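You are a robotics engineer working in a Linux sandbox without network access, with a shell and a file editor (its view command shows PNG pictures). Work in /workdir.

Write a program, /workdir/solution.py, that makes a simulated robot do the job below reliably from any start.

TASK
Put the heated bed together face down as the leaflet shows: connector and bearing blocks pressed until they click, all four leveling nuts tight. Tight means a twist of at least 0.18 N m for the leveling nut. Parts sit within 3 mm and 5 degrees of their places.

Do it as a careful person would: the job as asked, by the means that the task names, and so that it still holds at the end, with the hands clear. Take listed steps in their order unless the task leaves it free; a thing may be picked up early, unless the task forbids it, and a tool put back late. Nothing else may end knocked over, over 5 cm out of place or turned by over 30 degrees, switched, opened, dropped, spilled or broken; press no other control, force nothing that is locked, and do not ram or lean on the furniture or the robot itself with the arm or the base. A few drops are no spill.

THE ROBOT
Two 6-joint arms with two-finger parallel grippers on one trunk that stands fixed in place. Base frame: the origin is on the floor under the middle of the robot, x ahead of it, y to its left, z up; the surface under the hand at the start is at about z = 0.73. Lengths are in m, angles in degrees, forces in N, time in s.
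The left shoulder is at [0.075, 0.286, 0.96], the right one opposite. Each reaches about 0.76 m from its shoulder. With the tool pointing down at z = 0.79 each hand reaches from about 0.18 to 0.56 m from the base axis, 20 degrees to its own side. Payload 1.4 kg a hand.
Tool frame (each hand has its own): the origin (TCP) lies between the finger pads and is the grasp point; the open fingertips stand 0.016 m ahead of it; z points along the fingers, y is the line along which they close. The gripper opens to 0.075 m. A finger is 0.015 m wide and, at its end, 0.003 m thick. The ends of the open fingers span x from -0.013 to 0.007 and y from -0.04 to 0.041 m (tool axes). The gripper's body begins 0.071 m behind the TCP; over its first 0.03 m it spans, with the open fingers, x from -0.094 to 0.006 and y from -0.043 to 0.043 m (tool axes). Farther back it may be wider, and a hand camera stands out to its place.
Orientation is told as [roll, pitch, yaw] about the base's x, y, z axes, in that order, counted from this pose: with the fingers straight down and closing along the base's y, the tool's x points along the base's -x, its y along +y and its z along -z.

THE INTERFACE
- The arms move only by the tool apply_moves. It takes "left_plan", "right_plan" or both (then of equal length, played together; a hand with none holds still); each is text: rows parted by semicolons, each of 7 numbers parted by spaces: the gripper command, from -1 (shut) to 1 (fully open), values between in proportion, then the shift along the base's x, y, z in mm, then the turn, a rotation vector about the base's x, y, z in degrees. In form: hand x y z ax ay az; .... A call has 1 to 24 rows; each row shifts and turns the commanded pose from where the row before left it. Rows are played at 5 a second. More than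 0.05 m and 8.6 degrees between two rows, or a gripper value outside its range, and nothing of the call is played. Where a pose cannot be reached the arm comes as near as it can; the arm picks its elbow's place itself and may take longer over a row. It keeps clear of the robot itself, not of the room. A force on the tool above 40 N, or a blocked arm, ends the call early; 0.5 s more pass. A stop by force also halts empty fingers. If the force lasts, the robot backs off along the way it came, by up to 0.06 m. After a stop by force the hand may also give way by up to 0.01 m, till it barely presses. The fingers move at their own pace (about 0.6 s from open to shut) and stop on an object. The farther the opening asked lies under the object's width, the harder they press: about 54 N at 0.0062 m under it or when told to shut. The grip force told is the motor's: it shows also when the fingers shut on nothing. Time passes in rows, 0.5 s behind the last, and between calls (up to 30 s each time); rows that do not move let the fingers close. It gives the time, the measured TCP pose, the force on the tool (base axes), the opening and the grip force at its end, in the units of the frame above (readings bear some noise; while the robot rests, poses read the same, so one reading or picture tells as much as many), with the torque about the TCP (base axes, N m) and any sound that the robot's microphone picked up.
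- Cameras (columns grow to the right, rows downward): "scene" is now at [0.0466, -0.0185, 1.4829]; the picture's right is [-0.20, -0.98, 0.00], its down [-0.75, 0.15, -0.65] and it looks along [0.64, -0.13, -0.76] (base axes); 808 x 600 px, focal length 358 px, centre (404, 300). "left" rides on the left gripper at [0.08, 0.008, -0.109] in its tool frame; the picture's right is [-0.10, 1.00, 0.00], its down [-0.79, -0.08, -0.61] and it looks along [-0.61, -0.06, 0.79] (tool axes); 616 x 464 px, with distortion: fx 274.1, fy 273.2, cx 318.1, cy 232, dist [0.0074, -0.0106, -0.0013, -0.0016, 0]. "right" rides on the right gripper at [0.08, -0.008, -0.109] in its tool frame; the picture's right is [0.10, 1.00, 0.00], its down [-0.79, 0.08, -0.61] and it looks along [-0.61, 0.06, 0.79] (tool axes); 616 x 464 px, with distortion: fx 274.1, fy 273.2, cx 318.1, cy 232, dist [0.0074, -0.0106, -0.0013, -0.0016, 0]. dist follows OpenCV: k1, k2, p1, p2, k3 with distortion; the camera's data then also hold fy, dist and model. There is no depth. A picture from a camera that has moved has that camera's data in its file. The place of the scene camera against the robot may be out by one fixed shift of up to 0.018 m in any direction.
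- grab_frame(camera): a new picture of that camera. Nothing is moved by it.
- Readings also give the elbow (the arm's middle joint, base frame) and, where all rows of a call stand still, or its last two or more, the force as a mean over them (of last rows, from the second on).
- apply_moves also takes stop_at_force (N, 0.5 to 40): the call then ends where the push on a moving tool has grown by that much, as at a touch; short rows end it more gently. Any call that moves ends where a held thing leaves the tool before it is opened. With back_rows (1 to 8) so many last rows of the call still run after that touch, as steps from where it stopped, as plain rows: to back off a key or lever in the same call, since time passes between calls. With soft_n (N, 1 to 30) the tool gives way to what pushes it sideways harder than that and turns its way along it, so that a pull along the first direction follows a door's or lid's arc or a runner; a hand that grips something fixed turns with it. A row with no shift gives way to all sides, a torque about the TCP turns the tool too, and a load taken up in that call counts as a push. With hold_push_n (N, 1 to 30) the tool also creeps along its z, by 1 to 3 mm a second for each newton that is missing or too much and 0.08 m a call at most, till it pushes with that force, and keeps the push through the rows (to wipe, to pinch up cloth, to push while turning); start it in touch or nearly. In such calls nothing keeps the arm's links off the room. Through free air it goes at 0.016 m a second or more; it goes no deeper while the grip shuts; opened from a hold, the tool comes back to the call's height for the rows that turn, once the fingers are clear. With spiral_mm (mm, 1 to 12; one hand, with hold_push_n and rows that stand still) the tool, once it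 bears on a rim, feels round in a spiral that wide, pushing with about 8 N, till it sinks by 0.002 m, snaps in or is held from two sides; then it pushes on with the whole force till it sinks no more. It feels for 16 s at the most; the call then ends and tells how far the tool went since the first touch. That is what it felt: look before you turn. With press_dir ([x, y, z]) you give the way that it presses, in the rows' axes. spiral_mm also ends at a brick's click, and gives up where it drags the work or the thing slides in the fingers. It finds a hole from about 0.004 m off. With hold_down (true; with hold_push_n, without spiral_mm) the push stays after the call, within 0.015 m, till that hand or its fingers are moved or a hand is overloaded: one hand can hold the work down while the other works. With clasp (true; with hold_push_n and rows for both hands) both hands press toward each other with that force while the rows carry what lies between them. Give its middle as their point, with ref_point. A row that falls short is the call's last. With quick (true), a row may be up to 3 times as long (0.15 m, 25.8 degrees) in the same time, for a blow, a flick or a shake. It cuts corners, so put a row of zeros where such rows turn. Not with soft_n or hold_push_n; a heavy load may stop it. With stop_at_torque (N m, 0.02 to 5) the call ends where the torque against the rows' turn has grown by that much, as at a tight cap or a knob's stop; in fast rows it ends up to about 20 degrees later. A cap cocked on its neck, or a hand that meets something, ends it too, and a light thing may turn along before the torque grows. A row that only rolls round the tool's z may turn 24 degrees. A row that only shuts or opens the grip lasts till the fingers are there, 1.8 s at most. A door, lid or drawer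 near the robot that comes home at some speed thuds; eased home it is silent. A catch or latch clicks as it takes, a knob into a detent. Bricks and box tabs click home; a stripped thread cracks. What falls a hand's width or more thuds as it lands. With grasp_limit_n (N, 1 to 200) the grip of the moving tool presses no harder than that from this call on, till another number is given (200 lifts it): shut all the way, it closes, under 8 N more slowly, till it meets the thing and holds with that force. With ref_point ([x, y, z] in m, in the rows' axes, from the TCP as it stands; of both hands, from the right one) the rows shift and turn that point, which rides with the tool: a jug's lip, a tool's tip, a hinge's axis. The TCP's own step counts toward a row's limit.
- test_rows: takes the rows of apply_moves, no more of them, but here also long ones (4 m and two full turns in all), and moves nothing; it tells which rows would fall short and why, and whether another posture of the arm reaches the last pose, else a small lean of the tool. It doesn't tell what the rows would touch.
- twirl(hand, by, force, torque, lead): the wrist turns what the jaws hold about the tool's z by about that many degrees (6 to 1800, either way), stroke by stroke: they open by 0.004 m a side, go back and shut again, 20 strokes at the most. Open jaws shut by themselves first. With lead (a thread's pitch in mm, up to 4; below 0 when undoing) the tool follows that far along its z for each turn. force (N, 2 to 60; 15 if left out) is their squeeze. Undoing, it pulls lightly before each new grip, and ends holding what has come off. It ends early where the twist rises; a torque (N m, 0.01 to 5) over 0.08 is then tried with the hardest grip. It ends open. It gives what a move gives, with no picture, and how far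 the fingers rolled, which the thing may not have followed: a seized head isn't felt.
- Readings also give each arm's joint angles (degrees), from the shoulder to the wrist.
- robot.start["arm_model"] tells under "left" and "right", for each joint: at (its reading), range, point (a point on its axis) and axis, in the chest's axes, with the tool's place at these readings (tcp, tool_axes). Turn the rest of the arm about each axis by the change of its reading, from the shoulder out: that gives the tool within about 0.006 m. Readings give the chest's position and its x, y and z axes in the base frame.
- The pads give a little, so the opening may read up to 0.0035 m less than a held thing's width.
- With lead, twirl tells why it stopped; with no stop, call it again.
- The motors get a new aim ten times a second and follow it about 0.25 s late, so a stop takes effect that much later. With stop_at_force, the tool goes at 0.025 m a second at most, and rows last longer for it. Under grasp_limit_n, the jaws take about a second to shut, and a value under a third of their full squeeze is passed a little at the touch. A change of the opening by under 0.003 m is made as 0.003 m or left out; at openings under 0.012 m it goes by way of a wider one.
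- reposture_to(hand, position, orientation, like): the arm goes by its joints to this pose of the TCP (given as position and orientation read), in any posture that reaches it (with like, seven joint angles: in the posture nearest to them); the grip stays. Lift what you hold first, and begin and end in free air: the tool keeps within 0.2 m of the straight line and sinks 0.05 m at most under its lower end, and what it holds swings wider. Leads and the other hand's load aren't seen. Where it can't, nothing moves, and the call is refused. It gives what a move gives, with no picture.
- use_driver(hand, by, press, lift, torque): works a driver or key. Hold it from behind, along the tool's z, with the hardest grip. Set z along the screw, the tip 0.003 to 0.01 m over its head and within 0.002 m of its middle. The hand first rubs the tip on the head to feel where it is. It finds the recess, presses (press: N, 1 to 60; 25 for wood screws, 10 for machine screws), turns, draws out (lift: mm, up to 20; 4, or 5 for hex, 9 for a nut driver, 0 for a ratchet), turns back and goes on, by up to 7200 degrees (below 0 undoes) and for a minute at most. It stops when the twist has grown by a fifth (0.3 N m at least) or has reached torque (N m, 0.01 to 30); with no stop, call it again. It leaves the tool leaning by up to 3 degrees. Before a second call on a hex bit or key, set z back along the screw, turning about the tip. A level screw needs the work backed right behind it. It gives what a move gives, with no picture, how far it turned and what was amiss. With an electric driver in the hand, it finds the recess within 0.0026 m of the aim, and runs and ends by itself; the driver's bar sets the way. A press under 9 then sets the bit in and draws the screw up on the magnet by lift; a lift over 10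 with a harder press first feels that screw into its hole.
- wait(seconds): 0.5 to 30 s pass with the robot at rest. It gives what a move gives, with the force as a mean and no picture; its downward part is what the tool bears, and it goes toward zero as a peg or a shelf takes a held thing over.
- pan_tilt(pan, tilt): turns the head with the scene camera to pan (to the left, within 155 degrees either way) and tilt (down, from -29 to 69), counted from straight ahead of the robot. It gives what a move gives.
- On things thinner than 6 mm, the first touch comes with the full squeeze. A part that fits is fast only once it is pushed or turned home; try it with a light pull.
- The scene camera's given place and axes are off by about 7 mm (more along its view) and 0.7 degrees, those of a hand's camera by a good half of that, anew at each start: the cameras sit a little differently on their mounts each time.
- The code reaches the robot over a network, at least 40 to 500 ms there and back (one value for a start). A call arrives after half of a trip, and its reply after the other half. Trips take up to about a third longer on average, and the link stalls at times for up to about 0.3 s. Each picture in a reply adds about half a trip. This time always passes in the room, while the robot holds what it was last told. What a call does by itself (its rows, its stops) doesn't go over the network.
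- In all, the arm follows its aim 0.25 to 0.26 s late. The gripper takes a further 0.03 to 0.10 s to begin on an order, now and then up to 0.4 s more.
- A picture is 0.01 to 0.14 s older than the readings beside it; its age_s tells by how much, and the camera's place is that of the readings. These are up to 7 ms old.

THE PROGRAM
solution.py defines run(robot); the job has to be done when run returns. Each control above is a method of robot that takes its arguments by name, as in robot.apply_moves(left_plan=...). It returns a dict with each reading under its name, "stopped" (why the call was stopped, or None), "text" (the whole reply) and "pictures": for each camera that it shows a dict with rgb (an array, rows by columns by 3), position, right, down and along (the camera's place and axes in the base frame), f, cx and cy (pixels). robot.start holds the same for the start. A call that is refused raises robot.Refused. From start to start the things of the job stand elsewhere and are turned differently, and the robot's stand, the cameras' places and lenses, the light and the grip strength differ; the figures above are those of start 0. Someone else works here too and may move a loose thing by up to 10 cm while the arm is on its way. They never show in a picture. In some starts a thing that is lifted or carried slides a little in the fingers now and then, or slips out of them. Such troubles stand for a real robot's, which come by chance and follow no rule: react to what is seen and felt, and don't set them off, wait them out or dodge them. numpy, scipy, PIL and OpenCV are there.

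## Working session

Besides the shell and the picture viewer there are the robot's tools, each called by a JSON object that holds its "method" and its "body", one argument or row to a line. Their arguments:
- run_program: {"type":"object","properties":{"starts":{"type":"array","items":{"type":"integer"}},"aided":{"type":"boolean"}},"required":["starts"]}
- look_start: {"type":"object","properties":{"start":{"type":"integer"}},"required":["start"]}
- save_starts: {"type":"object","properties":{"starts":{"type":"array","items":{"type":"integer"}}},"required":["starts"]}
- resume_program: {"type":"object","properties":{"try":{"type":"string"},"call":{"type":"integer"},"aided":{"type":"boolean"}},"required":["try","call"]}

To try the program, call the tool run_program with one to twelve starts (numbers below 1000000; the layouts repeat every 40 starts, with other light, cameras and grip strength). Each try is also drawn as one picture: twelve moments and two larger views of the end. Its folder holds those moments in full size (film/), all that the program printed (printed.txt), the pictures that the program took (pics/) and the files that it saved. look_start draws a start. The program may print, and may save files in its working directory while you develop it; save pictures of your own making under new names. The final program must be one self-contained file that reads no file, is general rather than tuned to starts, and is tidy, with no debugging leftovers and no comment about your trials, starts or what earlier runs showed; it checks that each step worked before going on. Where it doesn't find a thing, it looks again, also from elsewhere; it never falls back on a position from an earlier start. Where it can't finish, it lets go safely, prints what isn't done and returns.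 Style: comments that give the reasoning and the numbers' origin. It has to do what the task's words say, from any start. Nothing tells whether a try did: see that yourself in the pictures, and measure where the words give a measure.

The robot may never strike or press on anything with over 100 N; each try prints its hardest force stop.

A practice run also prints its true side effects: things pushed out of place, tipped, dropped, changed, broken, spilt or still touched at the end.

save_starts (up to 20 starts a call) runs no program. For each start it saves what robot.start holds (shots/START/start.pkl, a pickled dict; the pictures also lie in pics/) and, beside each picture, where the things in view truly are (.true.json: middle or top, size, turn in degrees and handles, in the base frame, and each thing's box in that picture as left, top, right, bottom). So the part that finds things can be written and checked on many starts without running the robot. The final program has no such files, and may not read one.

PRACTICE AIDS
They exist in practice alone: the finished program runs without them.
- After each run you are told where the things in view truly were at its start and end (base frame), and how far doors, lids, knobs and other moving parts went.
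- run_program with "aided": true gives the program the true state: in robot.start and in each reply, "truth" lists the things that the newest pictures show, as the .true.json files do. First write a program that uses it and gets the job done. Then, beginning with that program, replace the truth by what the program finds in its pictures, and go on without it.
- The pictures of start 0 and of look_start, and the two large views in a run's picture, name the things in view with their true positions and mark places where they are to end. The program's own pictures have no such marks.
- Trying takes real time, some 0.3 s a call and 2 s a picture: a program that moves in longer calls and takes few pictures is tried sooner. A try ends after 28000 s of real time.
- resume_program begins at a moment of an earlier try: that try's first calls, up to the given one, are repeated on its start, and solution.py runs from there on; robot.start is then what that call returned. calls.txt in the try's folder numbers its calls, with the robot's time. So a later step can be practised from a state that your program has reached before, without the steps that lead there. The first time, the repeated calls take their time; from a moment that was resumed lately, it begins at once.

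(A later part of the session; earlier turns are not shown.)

```bash
cd /workdir; cat src/10_geometry.py src/15_parts.py src/17_camera.py
```

```text
import collections
import contextlib
import functools
import itertools
import math
import re

import cv2
import numpy as np
from scipy.spatial import ConvexHull

MM = 1e-3
rad, deg = np.radians, np.degrees
UP = np.array([0.0, 0.0, 1.0])


class Trouble(Exception):
    """A step did not work out; the text says which and why."""


# ---------------------------------------------------------------------------
# Poses. A pose is a 4 x 4 matrix; a small motion is (shift, rotation vector).
# ---------------------------------------------------------------------------

def rot_x(a):
    c, s = math.cos(a), math.sin(a)
    return np.array([[1, 0, 0], [0, c, -s], [0, s, c]])


def rot_y(a):
    c, s = math.cos(a), math.sin(a)
    return np.array([[c, 0, s], [0, 1, 0], [-s, 0, c]])


def rot_z(a):
    c, s = math.cos(a), math.sin(a)
    return np.array([[c, -s, 0], [s, c, 0], [0, 0, 1]])


def rot(vector):
    return cv2.Rodrigues(np.array(vector, float))[0]


def rotvec(R):
    v = 0.5 * np.array([R[2, 1] - R[1, 2], R[0, 2] - R[2, 0], R[1, 0] - R[0, 1]])
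    s, c = norm(v), 0.5 * (R[0, 0] + R[1, 1] + R[2, 2] - 1)
    if s < 1e-4:
        return v if c > 0 else cv2.Rodrigues(np.array(R))[0].ravel()
    return v * (math.atan2(s, c) / s)


def norm(v):
    return math.sqrt(np.dot(v, v))


def unit(v):
    return v / (np.linalg.norm(v, axis=-1, keepdims=True) + 1e-12)


def pose(R=None, p=(0, 0, 0)):
    T = np.eye(4)
    if R is not None:
        T[:3, :3] = R
    T[:3, 3] = p
    return T


def inverse(T):
    return pose(T[:3, :3].T, -T[:3, :3].T @ T[:3, 3])


def apply(T, points):
    return np.asarray(points) @ T[:3, :3].T + T[:3, 3]


def shifted(T, shift):
    T = np.array(T)
    T[..., :3, 3] += shift
    return T


def turned(T, R, centre):
    """T after the rotation R about that point."""
    return pose(R, centre - R @ centre) @ T


def moved(T, step):
    """T after a small motion about its own origin, given in the outer axes."""
    return pose(rot(step[3:]) @ T[:3, :3], T[:3, 3] + step[:3])


def difference(T, start):
    """The motion that takes start to T (the inverse of moved)."""
    return np.concatenate([T[:3, 3] - start[:3, 3], rotvec(T[:3, :3] @ start[:3, :3].T)])


def heading(T):
    return math.atan2(T[1, 0], T[0, 0])


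def angle_between(a, b):
    return math.acos(min(1.0, max(-1.0, np.dot(a, b) / (norm(a) * norm(b)))))


def turn_onto(a, b):
    """The shortest rotation that takes direction a to direction b."""
    return rot(unit(np.cross(a, b)) * angle_between(a, b))


# ---------------------------------------------------------------------------
# Shapes: unions of convex solids, with the edges that a picture shows of them.
# ---------------------------------------------------------------------------

class Shape:
    """All sizes in mm. boxes: (x0, x1, y0, y1, z0, z1); rods: upright cylinders (x, y, r, z0, z1);
    rings and lines: drawn on a face, as (centre, r, axis) and (start, end). step: between edge points."""

    def __init__(self, boxes=(), rods=(), rings=(), lines=(), step=1.5):
        self.rods, self.step = np.array(rods, float).reshape(-1, 5) * MM, step * MM
        circle = np.array([(math.cos(a), math.sin(a)) for a in np.arange(16) * np.pi / 8])
        solids = [list(itertools.product(b[:2], b[2:4], b[4:])) for b in boxes]
        solids += [[(x + r * c, y + r * s, z) for c, s in circle for z in ends] for x, y, r, *ends in rods]
        self.solids = [np.array(s, float) * MM for s in solids]
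        self.corners = np.vstack(self.solids)
        self.centre = 0.5 * (self.corners.min(0) + self.corners.max(0))
        self.radius = np.linalg.norm(self.corners - self.centre, axis=1).max()
        planes = [np.unique(ConvexHull(s).equations.round(7), axis=0) for s in self.solids]
        most = max(map(len, planes))
        self.planes = np.array([p[np.arange(most) % len(p)] for p in planes])
        samples = [self.box_edges(np.reshape(b, (3, 2)) * MM) for b in boxes]
        circles = [((x, y, z), r, 2) for x, y, r, *ends in rods for z in ends] + list(rings)
        samples += [self.circle(np.array(c) * MM, r * MM, axis) for c, r, axis in circles]
        for a, b in np.array(lines) * MM:
            samples += [np.r_[a + unit(b - a) * t, unit(b - a)] for t in self.spread(0, norm(b - a))]
        self.points, self.tangents = np.hsplit(np.vstack(samples), 2)

    def spread(self, a, b):
        n = max(1, int((b - a) / self.step + 0.3))
        return a + (b - a) * (np.arange(n) + 0.5) / n

    def box_edges(self, box):
        """Points and tangents on a box's edges, where the whole shape really has a crease."""
        out = []
        for along in range(3):
            u, v = (along + 1) % 3, (along + 2) % 3
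            for a, b in itertools.product(box[u], box[v]):
                t = self.spread(*box[along])
                rows = np.zeros((len(t), 6))
                rows[:, along], rows[:, u], rows[:, v], rows[:, 3 + along] = t, a, b, 1
                filled = sum(self.distance(rows[:, :3] + 0.2 * MM * (i * np.eye(3)[u] + j * np.eye(3)[v])) < 0
                             for i in (-1, 1) for j in (-1, 1))
                out.append(rows[filled % 2 == 1])
        return np.vstack(out)

    def circle(self, centre, r, axis):
        n = max(14, int(2 * np.pi * r / self.step))
        a = np.arange(n)[:, None] * 2 * np.pi / n
        u, v = np.eye(3)[(axis + 1) % 3], np.eye(3)[(axis + 2) % 3]
        return np.hstack([centre + r * (np.cos(a) * u + np.sin(a) * v), np.cos(a) * v - np.sin(a) * u])

    def edges(self, eye):
        """The fixed edges and the outlines of the rods as seen from eye."""
        points, tangents = [self.points], [self.tangents]
        for x, y, r, z0, z1 in self.rods:
            towards = math.atan2(eye[1] - y, eye[0] - x)
            half = math.acos(min(1.0, r / max(1e-6, math.hypot(eye[0] - x, eye[1] - y))))
            z = self.spread(z0, z1)
            for a in (towards - half, towards + half):
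                points.append(np.c_[np.full(len(z), x + r * math.cos(a)), np.full(len(z), y + r * math.sin(a)), z])
                tangents.append(np.tile(UP, (len(z), 1)))
        return np.vstack(points), np.vstack(tangents)

    def heights(self, points):
        return self.planes[..., :3] @ np.transpose(points) + self.planes[..., 3:]

    def distance(self, points):
        """How far points lie outside the shape (a little less off its corners); below 0 inside."""
        return self.heights(points).max(1).min(0)

    def hides(self, points, eye, grow):
        """Whether the shape, grown by that much, stands between the points and the eye."""
        a, b = self.heights(points) - grow, self.heights([eye]) - grow
        cut = a / np.where(np.abs(a - b) < 1e-12, 1e-12, a - b)
        enters = np.where(a > 0, np.where(b > 0, 2.0, cut), 0.0).max(1)
        leaves = np.where((a <= 0) & (b > 0), cut, 1.0).min(1)
        return (enters < leaves).any(0)


# ---------------------------------------------------------------------------
# The things of the job, in mm, measured by fitting edges in close-up pictures.
# A part's origin is under its middle (the relief's: under its stud hole), as it
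# stands in the assembly. The plate's origin is the middle of its upper face,
# with the socket towards +y. The board's +y points away from the robot.
# ---------------------------------------------------------------------------

# Heights are counted from the plate, which the cameras measure best; the table is "at about 0.73".
TABLE_Z, BOARD_Z, PLATE_Z = 0.730, 0.742, 0.748
STUDS = [(-55, 55), (55, 55), (55, -55), (-55, -55)]
SOCKET = (5, 60)
BOARD = Shape([(-350, 350, -150, 150, -12, 0)], step=20)
BOARD_HALF = BOARD.corners[:, :2].max(0)
PLATE = Shape([(-75, 75, -75, 75, -6, 0), (-5.4, 15.4, 53.1, 66.9, 0, 7)],
              [(x, y, 2.7, 0, 31) for x, y in STUDS] + [(-32, 55, 2.5, 0, 7)], step=4)
# The leaflet leans back by 27 degrees from a foot 50 mm behind the board; here as four steps.
LEAFLET = Shape([(-260, 260, 185 + z / 2, 400, -12, z + 65) for z in (0, 65, 130, 195)], step=100)
# The two rails on which the carriage waits, in its axes.
RAILS = Shape([(x - 5, x + 5, -32, 32, -9, -0.5) for x in (-29, 29)], step=20)


class Kind:
    """A kind of part. rests: the ways it can lie, as turns from upright. period: the turn about its upright
    after which it looks the same, 0 if it is round. spot: its radius as a spot of colour on the table.
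    holds: where it can be pinched: the turn of the closing line from its y, its width there, and points in
    the middle between the pads, each with a cost for being a poorer one."""

    def __init__(self, name, count, shape, rests, period, spot, holds):
        self.name, self.count, self.shape, self.period, self.spot = name, count, shape, rad(period), spot * MM
        self.rests, self.holds = [rot(rad(r)) for r in rests], holds


def spacer_shape(height):
    return Shape(rods=[(0, 0, 8, 0, height)], rings=[((0, 0, z), 2.8, 2) for z in (0, height)])


UPRIGHT, OVER, ON_X, ON_Y = (0, 0, 0), (180, 0, 0), (0, 90, 0), (90, 0, 0)
RELIEF = Kind("strain relief", 1,
              Shape([(-9, 32, -8, 8, 0, 4.8), (13.6, 30.5, 8, 38, 0, 4), (13.6, 16, 8, 38, 0, 13),
                     (28.1, 30.5, 8, 38, 0, 13)],
                    rings=[((x, 0, z), 2.8, 2) for x in (0, 23) for z in (0, 4.8)], step=2),
              [UPRIGHT, (0, 100, 0), (153, 0, 0), OVER, ON_Y, (-90, 0, 0)], 360, 18,
              [(90, 16.9, {(22, 17, 8): 0, (22, 23, 8): 0.3, (22, 30, 7): 1}),
               (0, 16, {(-2, 0, 5): 0.5, (2, 0, 5): 0.5})])
CONNECTOR = Kind("connector", 1,
                 Shape([(-9, 9, -6, 6, 7, 20), (-8, 8, -4.5, 4.5, 0, 7)],
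                       rings=[((x, 0, 20), 1.8, 2) for x in (-4.2, 4.2)], step=1.3),
                 [UPRIGHT, OVER, ON_X, ON_Y], 180, 11,
                 [(0, 12, {(0, 0, 15): 0}), (90, 18, {(0, 0, 15): 0, (0, -2.5, 14): 0.4, (0, 2.5, 14): 0.4})])
SHORT_SPACER = Kind("short spacer", 1, spacer_shape(13), [UPRIGHT, ON_Y], 0, 9, [(0, 16, {(0, 0, 7.5): 0})])
TALL_SPACER = Kind("tall spacer", 3, spacer_shape(18), [UPRIGHT, ON_Y], 0, 10,
                   [(0, 16, {(0, 0, 9): 0, (0, 0, 12): 0.1})])
CARRIAGE = Kind("carriage", 1,
                Shape([(44, 66, -66, 66, 0, 4), (-66, -44, -66, 66, 0, 4), (-44, 44, -22, 22, 0, 4)],
                      [(x, y, 2, 4, 10) for x in (-22, 22) for y in (-10, 10)],
                      [((x, y, 4), 2.9, 2) for x, y in STUDS], step=4),
                [UPRIGHT], 180, 0,
                [(0, 44, {(0, 0, 3): 0}), (90, 22, {(x, y, 3): 1.5 for x in (-55, 55) for y in (-42, 42)})])
SEAM = [(13, 16, 6), (-13, 16, 6), (-13, -16, 6), (13, -16, 6)]
BLOCK = Kind("bearing block", 2,
             Shape([(-13, 13, -16, 16, 0, 25)], rings=[((0, y, 16), r, 1) for y in (-16.4, 16.4) for r in (4, 7.5)],
                   lines=list(zip(SEAM, SEAM[1:] + SEAM[:1])), step=2),
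             [UPRIGHT, OVER, ON_X, ON_Y], 180, 17, [(0, 32, {(0, 0, 14): 0}), (90, 26, {(0, 0, 14): 0})])
NUT = Kind("leveling nut", 4,
           Shape(rods=[(0, 0, 19, 3, 12.4), (0, 0, 7, 0, 3)], rings=[((0, 0, 12.6), r, 2) for r in (2.5, 4.9)], step=2),
           [UPRIGHT, OVER, ON_Y], 0, 19, [(0, 38, {(0, 0, 7.7): 0, (0, 0, 9.5): 0.4})])
KINDS = (RELIEF, CONNECTOR, SHORT_SPACER, TALL_SPACER, CARRIAGE, BLOCK, NUT)


class Part:
    def __init__(self, kind, T):
        self.kind, self.pose = kind, T
        self.raised, self.tight = 0.0, False  # of a nut: how high it still is on its thread, and whether it is tight

    @property
    def centre(self):
        return apply(self.pose, self.kind.shape.centre)


def lowest(kind, T):
    return apply(T, kind.shape.corners)[:, 2].min()


def highest(kind, T):
    return apply(T, kind.shape.corners)[:, 2].max()


def finger(opening, side):
    """The corners of one finger, in mm: 3 mm thick at its tip, 26 mm at its root on the camera's side."""
    return np.array([(x, side * (opening / MM / 2 + y), z) for x, z, thick in
                     ((6.5, 16, 3), (-7, 16, 3), (6.5, -58, 26), (-94, -58, 9)) for y in (0, thick)])


@functools.lru_cache(None)
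def gripper_points(opening_mm):
    """Points on the skin of the hand, close together near the fingertips; and for each, how far it has to keep
    from things beside it and below it. That grows by 4 in 100 from the tips, for a lean of 2 degrees, and
    beyond the fingers also makes up for the gaps between the points."""
    points = []
    for side in (1, -1):
        corners = finger(opening_mm * MM, side)
        for z in (16, 13, 10, 6, 2, -3, -9, -16, -24, -34, -46, -58):
            share = (16 - z) / 74
            near = corners[0:2] + share * (corners[4:6] - corners[0:2])
            far = corners[2:4] + share * (corners[6:8] - corners[2:4])
            points += [a + t * (b - a) for a, b in zip(near, far) for t in np.linspace(0, 1, 3 + int(6 * share))]
    on_fingers = len(points)
    points += itertools.product(np.linspace(-94, 6, 5), np.linspace(-45, 45, 4), (-62, -101))  # body
    points += itertools.product((-76, -12), (-32, 32), (-140, -200))                           # wrist
    camera = rot_y(rad(-38))  # a 30 mm cube behind the lens, which sits 8 mm to one side or the other
    points += [camera @ p + (80, 0, -109) for p in itertools.product((-16, 16), (-25, 0, 25), (1, -32))]
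    points = np.array(points, float)
    lean = 0.04 * np.maximum(np.hypot(points[:, 0], points[:, 2] - 16) - 7, 0)
    beyond = np.arange(len(points)) >= on_fingers
    return points * MM, (lean + 8 * beyond) * MM, (1.2 + lean + 2 * beyond) * MM


# ---------------------------------------------------------------------------
# Pictures.
# ---------------------------------------------------------------------------

def sample(image, pixels, smooth=cv2.INTER_LINEAR):
    """The image's values at an array of pixels of any shape."""
    flat = np.asarray(pixels, np.float32).reshape(-1, 2)
    padded = np.resize(flat, (len(flat) // 1024 + 1, 1024, 2)) if len(flat) > 1024 else flat[None]
    if not len(flat):
        return np.zeros(np.shape(pixels)[:-1] + image.shape[2:], image.dtype)
    values = cv2.remap(image, padded, None, smooth, borderMode=cv2.BORDER_REPLICATE)
    return values.reshape((-1,) + image.shape[2:])[:len(flat)].reshape(np.shape(pixels)[:-1] + image.shape[2:])


def blurred(image, sigma):
    return cv2.GaussianBlur(image, (0, 0), sigma)


def ramp(value, zero, one):
    return np.clip((value - zero) / (one - zero), 0, 1)


class View:
    """A picture, its lens, and the camera's pose (x right, y down, z along the view)."""

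    def __init__(self, picture):
        self.picture = np.asarray(picture["rgb"], np.uint8)
        self.focal = np.array([picture["f"], picture.get("fy", picture["f"])])
        self.centre = np.array([picture["cx"], picture["cy"]]) - 0.5  # pixel 0 is centred on 0.5 there
        self.distortion = picture.get("dist", (0, 0, 0, 0, 0))
        u, _, v = np.linalg.svd(np.array([picture["right"], picture["down"], picture["along"]]).T)
        self.pose = pose(u @ v, picture["position"])
        self.free = np.zeros(self.picture.shape[:2], np.uint8)  # 1 where neither border nor finger is
        self.free[3:-3, 3:-3] = 1

    @property
    @functools.lru_cache(3)  # keeping these for every picture would take a great deal of memory
    def rgb(self):
        return self.picture.astype(np.float32)

    @property
    def eye(self):
        return self.pose[:3, 3]

    def lens(self, local):
        """Pixels of points given in the camera's axes. Points far off to the side stay outside the picture."""
        depth = np.maximum(local[..., 2], 1e-4)
        x, y = np.clip(local[..., 0] / depth, -1.7, 1.7), np.clip(local[..., 1] / depth, -1.7, 1.7)
        k1, k2, p1, p2, k3 = self.distortion
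        rr = x * x + y * y
        k = 1 + rr * (k1 + rr * (k2 + rr * k3))
        return np.stack([x * k + 2 * p1 * x * y + p2 * (rr + 2 * x * x),
                         y * k + 2 * p2 * x * y + p1 * (rr + 2 * y * y)], -1) * self.focal + self.centre

    def project(self, points):
        return self.lens((np.asarray(points) - self.eye) @ self.pose[:3, :3])

    def shows(self, pixels):
        return sample(self.free, pixels, cv2.INTER_NEAREST) > 0

    def pixel_size(self, point):
        return norm(point - self.eye) / self.focal[0]

    def cover(self, points, margin):
        """Marks the outline of a convex solid, with a margin in pixels, as hiding what is behind it."""
        hull = cv2.convexHull(self.project(points).round().astype(np.int32))
        cv2.fillConvexPoly(self.free, hull, 0)
        cv2.polylines(self.free, [hull], True, 0, 2 * margin + 1)

    def greenness(self):
        """About 0.2 to 0.5 on the board, about 0 on all that is black, grey or white."""
        r, g, b = cv2.split(blurred(self.rgb, 0.8))
        return (g - np.maximum(r, b)) / (g + 10)

    @property
    @functools.lru_cache(3)
    def colours(self):
        """log(red / green), log(blue / green) and log(brightness), each less the board's own, which takes
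        out the colour cast and the exposure. Grey comes to lie at 0.45, 0.22."""
        r, g, b = cv2.split(np.log(blurred(self.rgb, 0.7) + 5))
        channels, board = (r - g, b - g, np.maximum(np.maximum(r, g), b)), self.greenness() > 0.12
        if board.sum() < 500:
            return channels[0] + 0.45, channels[1] + 0.22, channels[2] - math.log(120)
        # The cutting mat is darker and less red than the board, hence a little above the median.
        return [c - np.float32(np.percentile(c[board][::7], share)) for c, share in zip(channels, (60, 55, 60))]

    def tint(self, kind, shade=0.0):
        """For each pixel, 0 to 1: how far it has this kind's colour. shade: what white counts that is in the shade."""
        red, blue, light = self.colours
        if kind is RELIEF:
            return ramp(blue - 0.3 * red, 0.3, 0.6)
        if kind is SHORT_SPACER:
            return ramp(red, 0.85, 1.3) * ramp(blue + 0.15 * red, -0.2, 0.1)
        if kind is TALL_SPACER:
            return ramp(red, 0.45, 0.75) * ramp(blue + 0.15 * red, -0.08, -0.35)
        if kind is BLOCK:
            return ramp(blue - 0.15 * red, -0.1, -0.22) * ramp(red, 0.35, 0.15)
        grey = ramp(red, 0.15, 0.32) * ramp(red, 1.0, 0.75) * ramp(blue, 0.6, 0.42)
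        if kind is NUT:
            return grey * ramp(light, 0.25, -0.25)
        if kind is CARRIAGE:
            return grey * ramp(light, -0.6, -0.3)
        return grey * ramp(blue, -0.05, 0.08) * np.maximum(ramp(light, 0.0, 0.4), shade * ramp(light, -1.2, -0.8))
```

```bash
cd /workdir; cat src/20_arm.py src/30_plate.py
```

```text
# ---------------------------------------------------------------------------
# The arm. Sizes and ranges are those of robot.start["arm_model"]. The six joints
# are: swing, shoulder, elbow, wrist pitch, wrist side and roll.
# ---------------------------------------------------------------------------

SIDES = ("left", "right")
ARM_BASE = {"left": np.array([0.06, 0.3, 0.96]), "right": np.array([0.06, -0.3, 0.96])}
SHOULDER_OUT, UPPER_ARM, WRIST_LINK = 0.02, 0.264, 0.074
FOREARM, ELBOW_BEND = math.hypot(0.245, 0.06), math.atan2(0.06, 0.245)
WRIST_TO_TCP = np.array([0.044, 0.0, 0.1663])
POINTING_DOWN = np.diag([-1.0, 1.0, -1.0])
# The ranges less some 5 degrees, which commands need to overcome friction; the elbow
# also keeps 18 degrees from being straight, where a pose no longer tells the joints.
JOINT_LOW, JOINT_HIGH = rad([-140, -80, 32, -82, -82, -113]), rad([140, 112, 165, 82, 82, 113])
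LINK_MASSES = (1.47, 0.98, 0.47, 0.4, 0.75)  # kg, typical of such an arm; only their ratios matter
RESERVE = rad([3, 3, 12, 4, 4, 4])  # how far corrections may go beyond the ranges that are planned with
FULL_OPENING = 75 * MM


def chain(side, q):
    """The tool's pose, and each joint's axis and a point on it."""
    swing = rot_z(q[0])
    shoulder = ARM_BASE[side] + swing[:, 0] * SHOULDER_OUT
    elbow = shoulder + (swing @ rot_y(q[1]))[:, 2] * UPPER_ARM
    pitch = elbow + (swing @ rot_y(q[1] + q[2] - ELBOW_BEND))[:, 2] * FOREARM
    pitched = swing @ rot_y(q[1] + q[2] + q[3] - np.pi)
    wrist = pitch - pitched[:, 2] * WRIST_LINK
    leaned = pitched @ rot_x(q[4])
    R = leaned @ rot_z(q[5]) @ POINTING_DOWN
    axes = np.array([UP, swing[:, 1], swing[:, 1], swing[:, 1], pitched[:, 0], leaned[:, 2]])
    return pose(R, wrist + R @ WRIST_TO_TCP), axes, np.array([ARM_BASE[side], shoulder, elbow, pitch, wrist, wrist])


def jacobian(side, q):
    T, axes, points = chain(side, q)
    return np.vstack([np.cross(axes, T[:3, 3] - points).T, axes.T])


def joints_for(side, T):
    """The joints that give a pose, or each of an array of poses, elbow up; not numbers where it is too far away."""
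    x, y, z = (T[..., :3, 3] - T[..., :3, :3] @ WRIST_TO_TCP - ARM_BASE[side]).T
    swing, R = np.arctan2(y, x), (T[..., :3, :3] @ POINTING_DOWN).T
    ahead, across = np.cos(swing) * R[:, 0] + np.sin(swing) * R[:, 1], np.cos(swing) * R[:, 1] - np.sin(swing) * R[:, 0]
    pitch, lean = np.arctan2(ahead[2], R[2, 2]), -np.arcsin(np.clip(across[2], -1, 1))
    r, z = np.hypot(x, y) - SHOULDER_OUT + WRIST_LINK * np.sin(pitch), z + WRIST_LINK * np.cos(pitch)
    c = (r * r + z * z - UPPER_ARM ** 2 - FOREARM ** 2) / (2 * UPPER_ARM * FOREARM)
    bend = np.arccos(np.where(np.abs(c) <= 1, c, np.nan))
    shoulder = np.arctan2(r, z) - np.arctan2(FOREARM * np.sin(bend), UPPER_ARM + FOREARM * c)
    elbow = bend + ELBOW_BEND
    return np.array([swing, shoulder, elbow, pitch + np.pi - shoulder - elbow, lean, np.arctan2(*across[:2])]).T


def weight_torques(side, q):
    """The torque that the arm's own weight puts on each joint."""
    T, axes, points = chain(side, q)
    centres = [*(points[1:4] + points[2:5]) / 2, points[4], points[4] + T[:3, :3] @ (0.01, 0, 0.07)]
    torques = np.zeros(6)
    for last, (mass, centre) in enumerate(zip(LINK_MASSES, centres), 2):
        arm = centre - points[:last]
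        torques[:last] += 9.81 * mass * (arm[:, 0] * axes[:last, 1] - arm[:, 1] * axes[:last, 0])
    return torques


def read_tool(side, reply):
    roll, pitch, yaw = rad(reply[side + "_orientation"])
    return pose(rot_z(yaw) @ rot_y(pitch) @ rot_x(roll) @ POINTING_DOWN, reply[side + "_position"])


def read_joints(side, reply):
    """Joints and pose are both told rounded (0.1 degree, 0.1 mm); together they tell the joints finer."""
    j, sign = rad(reply[side + "_joint angles"]), 1 if side == "right" else -1
    q = np.array([sign * j[0], j[1], j[3], j[4], -sign * (j[5] - np.pi / 2), -sign * j[6]])
    weight = np.array([rad(0.04) / (0.1 * MM)] * 3 + [0.8] * 3)
    J, gap = jacobian(side, q) * weight[:, None], difference(read_tool(side, reply), chain(side, q)[0]) * weight
    return q + np.linalg.solve(J.T @ J + np.eye(6), J.T @ gap)


# The links are not quite where the motors tell. What is unknown about that, as one vector for each arm:
OFFSET, SAG, PLAY, STAND, MOUNT = (slice(i, i + 6) for i in range(0, 30, 6))
ARM_GUESS = np.concatenate([np.zeros(6),                                # each joint's zero
                            rad([0, 0.04, 0.04, 0.28, 0.8, 0]),         # its sag for 1 N m
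                            rad([0.18, 0.07, 0.02, 0.02, 0.08, 0.03]),  # half its play
                            rad([0, 0, 0, 0, -0.8, 0]),                 # how the robot stands
                            np.zeros(6)])                               # how the camera sits
ARM_DOUBT = np.concatenate([rad([0.8, 0.8, 0.8, 2.5, 2.5, 2.5]),
                            rad([1e-4, 0.02, 0.03, 0.1, 0.3, 1e-4]),
                            rad([0.08, 0.05, 0.04, 0.04, 0.06, 0.04]),
                            [5 * MM, 5 * MM, 10 * MM], rad([0.4, 0.6, 1e-3]),
                            [3 * MM, 3 * MM, 6 * MM], rad([0.4, 0.4, 0.4])])

# Dry friction, per joint: by LAG a moving joint trails its command when it comes to rest. A joint at
# rest does not follow small commands at all, but a pulse of one row moves it by
# PULSE_GAIN * (height - PULSE_FLOOR), give or take PULSE_SCATTER. That allows steps of half a mm.
LAG = rad([0.25, 1.3, 0.9, 0.8, 0.5, 0.6])
STIFFNESS = np.array([80, 80, 80, 10, 10, 10])  # N m for each radian between command and joint
PULSE_FLOOR = rad([0.8, 2.45, 1.6, 1.1, 0.9, 1.0])
PULSE_GAIN = np.array([0.4, 0.55, 0.5, 0.36, 0.32, 0.33])
PULSE_SCATTER = rad([0.1, 0.11, 0.25, 0.09, 0.04, 0.08])


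def quietest_step(J, miss):
    """The step against this miss by those joints that promise the least error: each one that is moved adds its
    scatter, and a small lean of the tool is a good price for a quiet wrist joint doing a big one's work."""
    levers, best = (J * J).sum(0), (np.inf, None)
    for used in (list(c) for n in range(1, 6) for c in itertools.combinations((0, 2, 3, 4, 5), n)):
        step = np.zeros(6)
        step[used] = np.linalg.solve(J[:, used].T @ J[:, used] + np.diag(0.02 * levers[used]), J[:, used].T @ miss)
        error = ((miss - J @ step) ** 2).sum() + (levers * (PULSE_SCATTER ** 2 + 0.04 * step ** 2))[used].sum()
        best = min(best, (error, step), key=lambda b: b[0])
    return best[1]


class Arm:
    """One arm: its readings, its command, and what is known about where it truly is."""

    def __init__(self, robot, side):
        self.robot, self.side, self.errors = robot, side, ARM_GUESS.copy()
        self.reply = robot.start
        self.q, self.slack = read_joints(side, robot.start), np.zeros(6)
        self.command, self.grip = read_tool(side, robot.start), 1.0
        self.mount = inverse(self.command) @ View(robot.start["pictures"][side]).pose
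        # Each for turning back and forth, as they differ; both are learnt on the way.
        self.lag, self.floor = np.array([LAG, LAG]), np.array([PULSE_FLOOR, PULSE_FLOOR])
        self.sounds, self.calibrated, self.adrift = [], False, False

    def reading(self, name):
        return self.reply[f"{self.side}_{name}"]

    @property
    def opening(self):
        return self.reading("opening")

    def state(self, q=None):
        """All that the true pose depends on besides the errors."""
        q = self.q if q is None else q
        return q, weight_torques(self.side, q), self.slack

    def stand(self, errors):
        return moved(pose(p=ARM_BASE[self.side]), errors[STAND]) @ pose(p=-ARM_BASE[self.side])

    def tool(self, state=None, errors=None):
        """Where the tool truly is."""
        q, torques, slack = state or self.state()
        e = self.errors if errors is None else errors
        return self.stand(e) @ chain(self.side, q + e[OFFSET] + e[SAG] * torques - e[PLAY] * slack)[0]

    def camera(self, state=None, errors=None):
        e = self.errors if errors is None else errors
        return self.tool(state, e) @ self.mount @ moved(np.eye(4), e[MOUNT])

    def joints(self, T):
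        """The readings at which the tool is truly at T, sag and play aside. T may be an array of poses."""
        return joints_for(self.side, inverse(self.stand(self.errors)) @ T) - self.errors[OFFSET]

    def solve(self, T, spare=0.0):
        """The readings at which the tool is truly at T, play aside; None if that is out of reach."""
        q = self.joints(T)
        if not ((q > JOINT_LOW + spare) & (q < JOINT_HIGH - spare)).all():
            return None
        return q - self.errors[SAG] * weight_torques(self.side, q)

    def reach(self, T):
        q = self.solve(T, -RESERVE)
        if q is None:
            raise Trouble(f"the {self.side} hand does not reach {T[:3, 3].round(2)}")
        return q

    def note(self, reply, way=()):
        """Takes a reply in. way: the joints passed, which tell on which side of its play each joint ends."""
        q = read_joints(self.side, reply)
        play = np.maximum(self.errors[PLAY], rad(0.01))
        for step in np.diff([self.q, *way, q], axis=0):
            self.slack = np.clip(self.slack + step / play, -1, 1)
        self.q, self.reply = q, reply
        self.sounds += re.findall("snap|click|pop|crack", " ".join(re.findall("heard:.*", reply["text"])))

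    def play(self, commands, way=(), **options):
        """Plays joint commands as rows. True if all ran; else the command is set anew where the arm is."""
        rows = []
        for q in commands:
            T = chain(self.side, q)[0]
            step = difference(T, self.command)
            parts = int(max(norm(step[:3]) / 0.049, norm(step[3:]) / rad(8.5))) + 1
            rows += [np.r_[self.grip, step[:3] / MM / parts, deg(step[3:]) / parts]] * parts
            self.command = T
        for first in range(0, len(rows), 24):
            plan = ";".join(" ".join(f"{v:.5f}" for v in row) for row in rows[first:first + 24])
            reply = self.robot.apply_moves(**{self.side + "_plan": plan}, **options)
            self.note(reply, way if first + 24 >= len(rows) and not reply["stopped"] else ())
            if reply["stopped"]:
                self.command, self.adrift = read_tool(self.side, reply), True
                return False
        return True

    def anchor(self, q):
        """Rows are steps from the robot's own command, which it shifts after a stop or a row that fell short.
        Only reposture_to sets it outright. For free air."""
        self.command = chain(self.side, q)[0]
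        R = self.command[:3, :3] @ POINTING_DOWN
        angles = deg([math.atan2(R[2, 1], R[2, 2]), -math.asin(R[2, 0]), heading(R)])
        self.note(self.robot.reposture_to(hand=self.side, position=self.command[:3, 3].tolist(),
                                          orientation=angles.tolist()))
        self.adrift = False

    def trailing(self, lead):
        """By how much the joints trail when they move forth (1) or back (-1)."""
        return lead * np.where(lead > 0, self.lag[1], self.lag[0])

    def glide(self, way, free=False, **options):
        """Runs through these joints, one a row. The commands lead by the lag, so that the arm keeps to the way.
        free: nothing is touched, so what the joints fall short by tells their lag."""
        way = np.array([*way, way[-1]])
        lead, run, commands = np.zeros(6), np.zeros(6), []
        for step, q in zip(np.diff([self.q, *way], axis=0), way):
            lead, run = np.clip(lead + step / rad(0.25), -1, 1), np.where(run * step < 0, 0, run) + step
            commands.append(q + self.trailing(lead))
        done = self.play(commands, way[:-3], **options)
        short = (way[-1] - self.q) * np.sign(run)
        if done and free and not self.adrift and np.abs(short).max() < rad(1.5):
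            learnt = (run > 0).astype(int), np.arange(6)
            self.lag[learnt] = np.clip(self.lag[learnt] + 0.3 * short * (np.abs(run) > rad(1.5)), 0, 2.5 * LAG)
        P('glide', self.side, done, free, deg(short), deg(run), file='glides')  #D
        return done

    def pulse(self, step):
        """Moves the joints by about that step (2 degrees at most) and leaves the motors without strain."""
        start, slack, up, active = self.q, self.slack, (step > 0).astype(int), step != 0
        floor = self.floor[up, np.arange(6)]
        if not self.play([start, start + np.sign(step) * floor + step / PULSE_GAIN, start]):
            return False
        self.slack = np.where(active, self.slack, slack)  # what the other joints' readings did is noise
        # Friction differs with posture and load, so the floor is set right by what came of the pulse.
        done = (self.q - start) * np.sign(step)
        short = np.where(done < rad(0.03), np.maximum(np.abs(step), rad(0.15)), np.abs(step) - done) / PULSE_GAIN
        trust = 0.4 / (1 + np.abs(step) / rad(0.5))
        self.floor[up, np.arange(6)] = np.clip(floor + active * trust * short, 0.4 * PULSE_FLOOR, 2.4 * PULSE_FLOOR)
        return True

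    def levers(self, point):
        """How each joint moves a point given in the tool's axes."""
        J = jacobian(self.side, self.q)
        J[:3] += np.cross(J[3:].T, self.tool()[:3, :3] @ point).T
        return J

    def gap(self, T, point):
        """The motion from where the tool is to T, as that of a point given in the tool's axes."""
        return difference(T @ pose(p=point), self.tool() @ pose(p=point))

    def aim(self, T, point, within, heights, pulses=8):
        """Pulses the tool to a place between these heights over T, from which the shoulder alone brings it to T.
        A single joint's way is the only one that friction cannot bend. within: the allowed miss across, in
        lean and in turn. Pulses cannot take a lean out; they are only kept from adding much to it."""
        scale = np.array(within)[[0, 0, 0, 1, 1, 2]]
        for _ in range(pulses):
            J, gap = self.levers(point), self.gap(T, point)
            lowered = (np.eye(6) - np.outer(J[:, 1], np.eye(6)[2]) / J[2, 1]) / scale[:, None]
            miss, step = lowered @ gap, np.zeros(6)
            # Long pulses stray, also downwards, so they are made higher up.
            low, high = np.add(heights, np.clip(0.7 * (norm(miss[:2]) * scale[0] - 3 * MM), 0, 8 * MM))
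            if max(norm(miss[:2]), abs(miss[5])) > 1 and -gap[2] > low - 2.5 * MM:
                miss[3:5] /= max(1.0, norm(miss[3:5]))
                step = quietest_step(lowered @ J, miss)
                step += np.maximum(self.errors[PLAY], 0) * (np.sign(step) - self.slack) * (step != 0)
            height = J[2] @ step - gap[2]
            if not low < height < high:
                step[1] = ((low + high) / 2 - height) / J[2, 1]
            P('aim', _, mmdeg(lowered @ gap * scale), 'h', -gap[2] * 1e3, 'step', (100 * deg(step)).round(), file='pulses')  #D
            if not step.any() or not self.pulse(step * min(1.0, rad(2) / np.abs(step).max())):
                return

    def lower(self, depth, point):
        """Lets the shoulder alone take the point down by that much, 4 mm a row, or press with 0.4 N for each mm
        left. On a short way one row goes further, to break the joint loose. Gives the last command."""
        shoulder, turn = np.eye(6)[1], -depth / self.levers(point)[2, 1]
        start, n = self.q + shoulder * self.lag[1, 1], int(abs(depth) / (4 * MM)) + 1
        self.play([start + shoulder * t for t in (*np.arange(1, n) * turn / n, max(turn, LAG[1]), turn, turn)])
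        return start + shoulder * turn

    def wobble(self, command, size, twist):
        """The soft wrist joints strain round in a circle about the command, twice. A part that bears on the
        flank of a round tip slides downhill more easily than uphill, so this works it onto the peg."""
        turns = np.arange(12) * np.pi / 3
        sway = np.c_[np.zeros((12, 3)), np.cos(turns), np.sin(turns), np.sin(turns / 2)]
        swaying = command + sway * (LAG + (0, 0, 0, size, 0.7 * size, twist))
        self.play([*swaying, command + np.eye(6)[5] * LAG[5], command])

    def spring(self, force, point):
        """How far each joint's command has to be ahead for its spring to bear its share of a force at the point."""
        return force @ self.levers(point)[:3] / STIFFNESS

    def strain(self, force, point):
        """The same for a joint at rest, whose friction has to be overcome as well."""
        ahead = self.spring(force, point)
        return ahead + self.trailing(np.clip(ahead / LAG, -1, 1))

    def set_opening(self, opening, squeeze=None):
        """Works the fingers while the arm stands still; four rows, as they take 0.6 s and may begin late."""
        self.grip = float(np.clip(2 * opening / FULL_OPENING - 1, -1, 1))
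        self.play([self.q] * 4, **({"grasp_limit_n": squeeze} if squeeze else {}))


# ---------------------------------------------------------------------------
# The plate as a gauge. Its bright rim is a square of known size, so each picture
# of it tells where the camera is. A Kalman filter learns from that both where the
# plate lies and by how much each arm's readings are off.
# ---------------------------------------------------------------------------

RIM_HALF = 74 * MM  # to the middle of the bright line, which is 2 mm wide
RIM_OUT = np.repeat([rot_z(k * np.pi / 2)[:, 0] for k in range(4)], 48, axis=0)
RIM_ALONG = np.cross(UP, RIM_OUT)
RIM = RIM_OUT * RIM_HALF + RIM_ALONG * np.tile(np.linspace(-70, 70, 48), 4)[:, None] * MM
# What the arm's model leaves unexplained in a camera's pose.
POSE_NOISE = np.diag([(0.2 * MM) ** 2] * 3 + [rad(0.08) ** 2] * 3)


def plate_contrast(view, poses, sigma):
    """For poses of the plate in the camera's axes: how far it is colourless inside and board or table outside."""
    green, value = view.greenness(), view.rgb.max(2)
    board = ramp(green, 0.05, 0.15)
    level = np.median(value[green > 0.15]) if (green > 0.15).any() else 100.0
    ground = blurred(np.maximum(board, ramp(value / level, 1.0, 1.3)).astype(np.float32), sigma)
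    rim, out = RIM[2::4], RIM_OUT[2::4]
    points = np.vstack([rim - 5 * MM * out, rim + 7 * MM * out - 6 * MM * UP])
    pixels = view.lens(points @ poses[:, :3, :3].transpose(0, 2, 1) + poses[:, None, :3, 3])
    seen, level = view.shows(pixels), sample(ground, pixels)
    return ((level[:, len(rim):] - level[:, :len(rim)]) * (seen[:, len(rim):] & seen[:, :len(rim)])).mean(1)


def search_plate(view):
    """The plate's pose, but for quarter turns, from a picture of the whole table; and how clearly it shows."""
    def best(xs, ys, turns):
        poses = np.array([pose(rot_z(turn), (x, y, PLATE_Z)) for turn in turns for x in xs for y in ys])
        scores = plate_contrast(view, inverse(view.pose) @ poses, 1.5)
        return poses[scores.argmax()], scores.max()

    T, _ = best(np.arange(0.25, 0.78, 0.01), np.arange(-0.4, 0.4, 0.01), rad(np.arange(0, 90, 10)))
    near = np.arange(-5, 6) * 2 * MM
    return best(T[0, 3] + near, T[1, 3] + near, heading(T) + rad(np.arange(-8, 9, 2)))


def socket_side(view, T):
    """A score for each quarter turn of T: the white lettering lies opposite the white socket."""
    x, y = np.meshgrid(np.arange(-28, 28.1, 1.0), np.arange(50, 66, 1.0))
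    strip = np.stack([x, y, 0 * x], -1).reshape(-1, 3) * MM
    ends = np.abs(strip[:, 0]) > 18 * MM
    white, scores = view.rgb.min(2), []
    for k in range(4):
        turned = T @ pose(rot_z(k * np.pi / 2))
        socket = sample(white, view.project(apply(turned, strip + 6 * MM * UP)))
        letters = sample(white, view.project(apply(turned, -strip)))
        scores.append(socket[~ends].mean() - socket[ends].mean() + letters[ends].mean())
    return np.array(scores)


def rim_points(view, T, reach, hidden):
    """Looks for the bright line within reach (pixels) of where T puts it: model points, pixels, normals."""
    pixels = view.lens(apply(T, RIM))
    normals = unit(view.lens(apply(T, RIM + MM * RIM_ALONG)) - pixels) @ [[0, -1], [1, 0]]
    across = ((view.lens(apply(T, RIM + MM * RIM_OUT)) - pixels) * normals).sum(1)
    normals *= np.sign(across)[:, None]
    s = np.arange(-reach - 7, reach + 7.01, 0.25)
    profiles = sample(view.rgb[..., ::2].min(2), pixels[:, None] + normals[:, None] * s[:, None], cv2.INTER_CUBIC)
    slope = np.gradient(cv2.GaussianBlur(profiles, (9, 1), 1.5), axis=1)
    half = np.round(np.clip(np.abs(across), 0.9, 5) * 4).astype(int)[:, None]
    middles, rows = np.flatnonzero(np.abs(s) <= reach), np.arange(len(RIM))[:, None]
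    strength = np.minimum(slope[rows, middles - half], -1.5 * slope[rows, middles + half])
    middle, offset = middles[strength.argmax(1)][:, None], 0
    for sign in (1, -1):  # the line's middle lies halfway between its rising and its falling flank
        window = middle - sign * half + np.arange(-3, 4)
        peak = window[rows, (sign * slope[rows, window]).argmax(1)[:, None]]
        a, b, c = (sign * slope[rows, peak + np.arange(-1, 2)]).T
        offset += (s[peak[:, 0]] + 0.25 * np.clip(0.5 * (a - c) / np.minimum(a - 2 * b + c, -1e-6), -1, 1)) / 2
    visible = view.shows(pixels) & ~hidden
    found = visible & (strength.max(1) > 1)
    return RIM[found], (pixels + normals * offset[:, None])[found], normals[found], visible.sum()


def fit_pose(expected, doubt, step, groups, sigma, rounds=3):
    """Robust Gauss-Newton for the small motion of a thing from its expected pose, with covariance doubt.
    groups: (view, camera from outer axes, model points, pixels, normals). Gives motion, covariance, residuals."""
    prior = np.linalg.inv(doubt)
    for _ in range(rounds):
        T, rows, gaps = moved(expected, step), [], []
        for view, into, points, pixels, normals in groups:
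            arms = points @ T[:3, :3].T
            local = apply(into, arms + T[:3, 3])
            gaps.append(((view.lens(local) - pixels) * normals).sum(1))
            n = normals * view.focal / local[:, 2:]
            pull = np.c_[n, -(n * local[:, :2]).sum(1) / local[:, 2]] @ into[:3, :3]
            rows.append(np.hstack([pull, np.cross(arms, pull)]))
        J, gaps = np.vstack(rows), np.concatenate(gaps)
        weights = (0.7 * sigma * (1 + (gaps / sigma) ** 2)) ** -2
        covariance = np.linalg.inv(J.T @ (J * weights[:, None]) + prior)
        step = step - covariance @ (J.T @ (weights * gaps) + prior @ step)
    return step, covariance, gaps


def draw_plate(view, expected, doubt):
    """Where the plate is too uncertain to look for a thin line: draws poses, and narrows down on those that
    fit the colours. Gives the plate's motion from its expected pose."""
    random, step, spread = np.random.default_rng(0), np.zeros(6), doubt
    for sigma in (8, 6, 4, 3, 2, 2):
        steps = step + random.normal(size=(600, 6)) @ np.linalg.cholesky(spread * 2).T
        scores = plate_contrast(view, np.array([moved(expected, s) for s in steps]), sigma)
        scores -= 0.002 * (steps @ np.linalg.inv(doubt) * steps).sum(1)
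        elite = steps[np.argsort(-scores)[:25]]
        step, spread = elite.mean(0), np.cov(elite.T) + 0.02 * spread
    return step


def rim_hidden(T, covers):
    """The rim points that the camera sees at under 15 degrees (they glare) or behind one of the covers,
    which are (shape, pose on the plate). T: the plate in the camera's axes."""
    eye = inverse(T)[:3, 3]
    hidden = unit(eye - RIM)[:, 2] < math.sin(rad(15))
    for shape, place in covers:
        hidden |= shape.hides(apply(inverse(place), RIM), apply(inverse(place), eye), 1.5 * MM)
    return hidden


def fit_plate(view, expected, doubt, covers, carriage, step, widest):
    """Fits the rim, beginning at that motion from its expected pose (camera's axes). A carriage that is in place
    hides much of the rim but is as good a gauge itself; carriage is its pose on the plate, or None. Gives the
    motion, its covariance, and the numbers of edge points that agree and that should be visible."""
    hidden = rim_hidden(moved(expected, step), covers)
    sight = carriage is not None and Sight(view, CARRIAGE, [c for c in covers if c[0] is not CARRIAGE.shape])
    for reach, sigma in ((widest, 0.4 * widest), (0.6 * widest, 0.2 * widest), (3, 0.7), (2, 0.35)):
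        *found, visible = rim_points(view, moved(expected, step), reach, hidden)
        groups = [(view, np.eye(4), *found)]
        if sight:  # its edges are less sharp, so every second point will do
            view.pose = inverse(moved(expected, step))
            points, pixels, normals = (a[::2] for a in sight.edge_points(carriage, reach)[2:])
            groups.append((view, np.eye(4), apply(carriage, points), pixels, normals))
            visible += len(points)
        step, covariance, gaps = fit_pose(expected, doubt, step, groups, sigma)
    return step, covariance, (np.abs(gaps) < np.where(np.arange(len(gaps)) < len(found[0]), 0.5, 0.8)).sum(), visible


class Gauge:
    """The filter. Its state: the errors of the left arm, of the right arm, and the plate's x, y and turn."""

    def __init__(self, arms, plate):
        self.arms, self.plate = arms, plate
        self.forget()

    def forget(self):
        self.covariance = np.diag(np.r_[ARM_DOUBT, ARM_DOUBT, 0, 0, 0] ** 2)
        self.loosen(12 * MM, rad(3))

    @staticmethod
    def push(shift, turn):
        return np.diag(np.r_[np.zeros(60), shift, shift, turn] ** 2)

    def loosen(self, shift, turn):
        """The plate may have been moved by about that much."""
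        self.covariance = self.covariance + self.push(shift, turn)

    def update(self, arm, view, covers=(), carriage=None, strained=False, at_plate=False):
        """Learns from a hand camera's picture and sets the picture's pose. Gives the number of edge points that
        were used: 0 if too few are in view, None if the plate is not where it should be.
        strained: the arm bears on something and is bent, so only the picture's pose is set.
        at_plate: the work is at the plate, which may therefore have been pushed."""
        def seen_from_camera(change):
            plate = moved(self.plate, np.array([change[-3], change[-2], 0, 0, 0, change[-1]]))
            return inverse(arm.camera(view.state, arm.errors + change[:30])) @ plate

        expected = seen_from_camera(np.zeros(33))
        view.pose = self.plate @ inverse(expected)
        in_view = (view.shows(view.lens(apply(expected, RIM))) & ~rim_hidden(expected, covers)).sum()
        if carriage is not None:
            in_view += view.shows(view.lens(apply(expected @ carriage, CARRIAGE.shape.points))).sum() // 5
        if in_view < 30 or norm(expected[:3, 3]) > 0.5:
            return 0
        first = 30 * SIDES.index(arm.side)
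        C = np.zeros((6, 63))
        C[:, np.r_[first:first + 30, 60:63]] = np.transpose(
            [difference(seen_from_camera(change), expected) for change in np.eye(33) * 1e-6]) / 1e-6
        lever = np.eye(6)  # the camera's own small turns show as shifts of the plate
        lever[:3, 3:] = np.cross(expected[:3, 3] - (0, 0, 0.13), np.eye(3))
        noise = lever @ POSE_NOISE @ lever.T * (60 if strained else 1)

        # Where the picture does not fit well, two more stories are tried, each at a price in edge points: the swing
        # joint, which no weight loads, has coasted across its play; or the plate has been pushed.
        stories, best = [(0, self.covariance, np.zeros(6))], (np.inf,)
        if arm.calibrated and not strained:
            stories.append((5, self.covariance, -C[:, first] * arm.errors[PLAY][0]))
        if at_plate:
            stories.append((7, self.covariance + self.push(5 * MM, rad(4)), np.zeros(6)))
        for price, prior, coast in stories:
            doubt = C @ prior @ C.T + noise + 2 * np.outer(coast, coast)
            blur = math.sqrt(np.trace(doubt[:3, :3])) * view.focal[0] / norm(expected[:3, 3])  # in pixels
            for drawn in (False, True)[:1 + (blur > 5)]:
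                if best[0] > price + 8:
                    start = draw_plate(view, expected, doubt) if drawn else np.zeros(6)
                    step, left, agree, visible = fit_plate(view, expected, doubt, covers, carriage, start,
                                                           np.clip(4 * blur, 4, 10))
                    surprise = step @ np.linalg.solve(doubt, step)
                    P(arm.side, arm.reply['time'], 'S' * strained, carriage is not None, in_view, agree, visible, 'blur', blur, 'chi', surprise, mmdeg(step), price, 'drawn' * drawn, file='gauge')  #D
                    if agree >= max(0.5 * visible, 15) and surprise < 90:
                        cost = price + surprise / 3 + max(in_view, visible) - agree
                        best = min(best, (cost, prior, coast, doubt, step, left, agree), key=lambda b: b[0])
        if not np.isfinite(best[0]):
            return None
        _, prior, coast, doubt, step, left, agree = best
        if not strained:
            gain = prior @ C.T @ np.linalg.inv(doubt)
            change, covariance, slack = gain @ step, prior - gain @ (doubt - left) @ gain.T, view.state[2]
            self.covariance = (covariance + covariance.T) / 2
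            for i, side in enumerate(SIDES):
                self.arms[side].errors += change[30 * i:30 * i + 30]
            slack[0] = np.clip(slack[0] + 2 * coast @ np.linalg.solve(doubt, step), -1, 1)
            self.plate = moved(self.plate, np.array([change[-3], change[-2], 0, 0, 0, change[-1]]))
        view.pose = self.plate @ inverse(moved(expected, step))
        return agree
```

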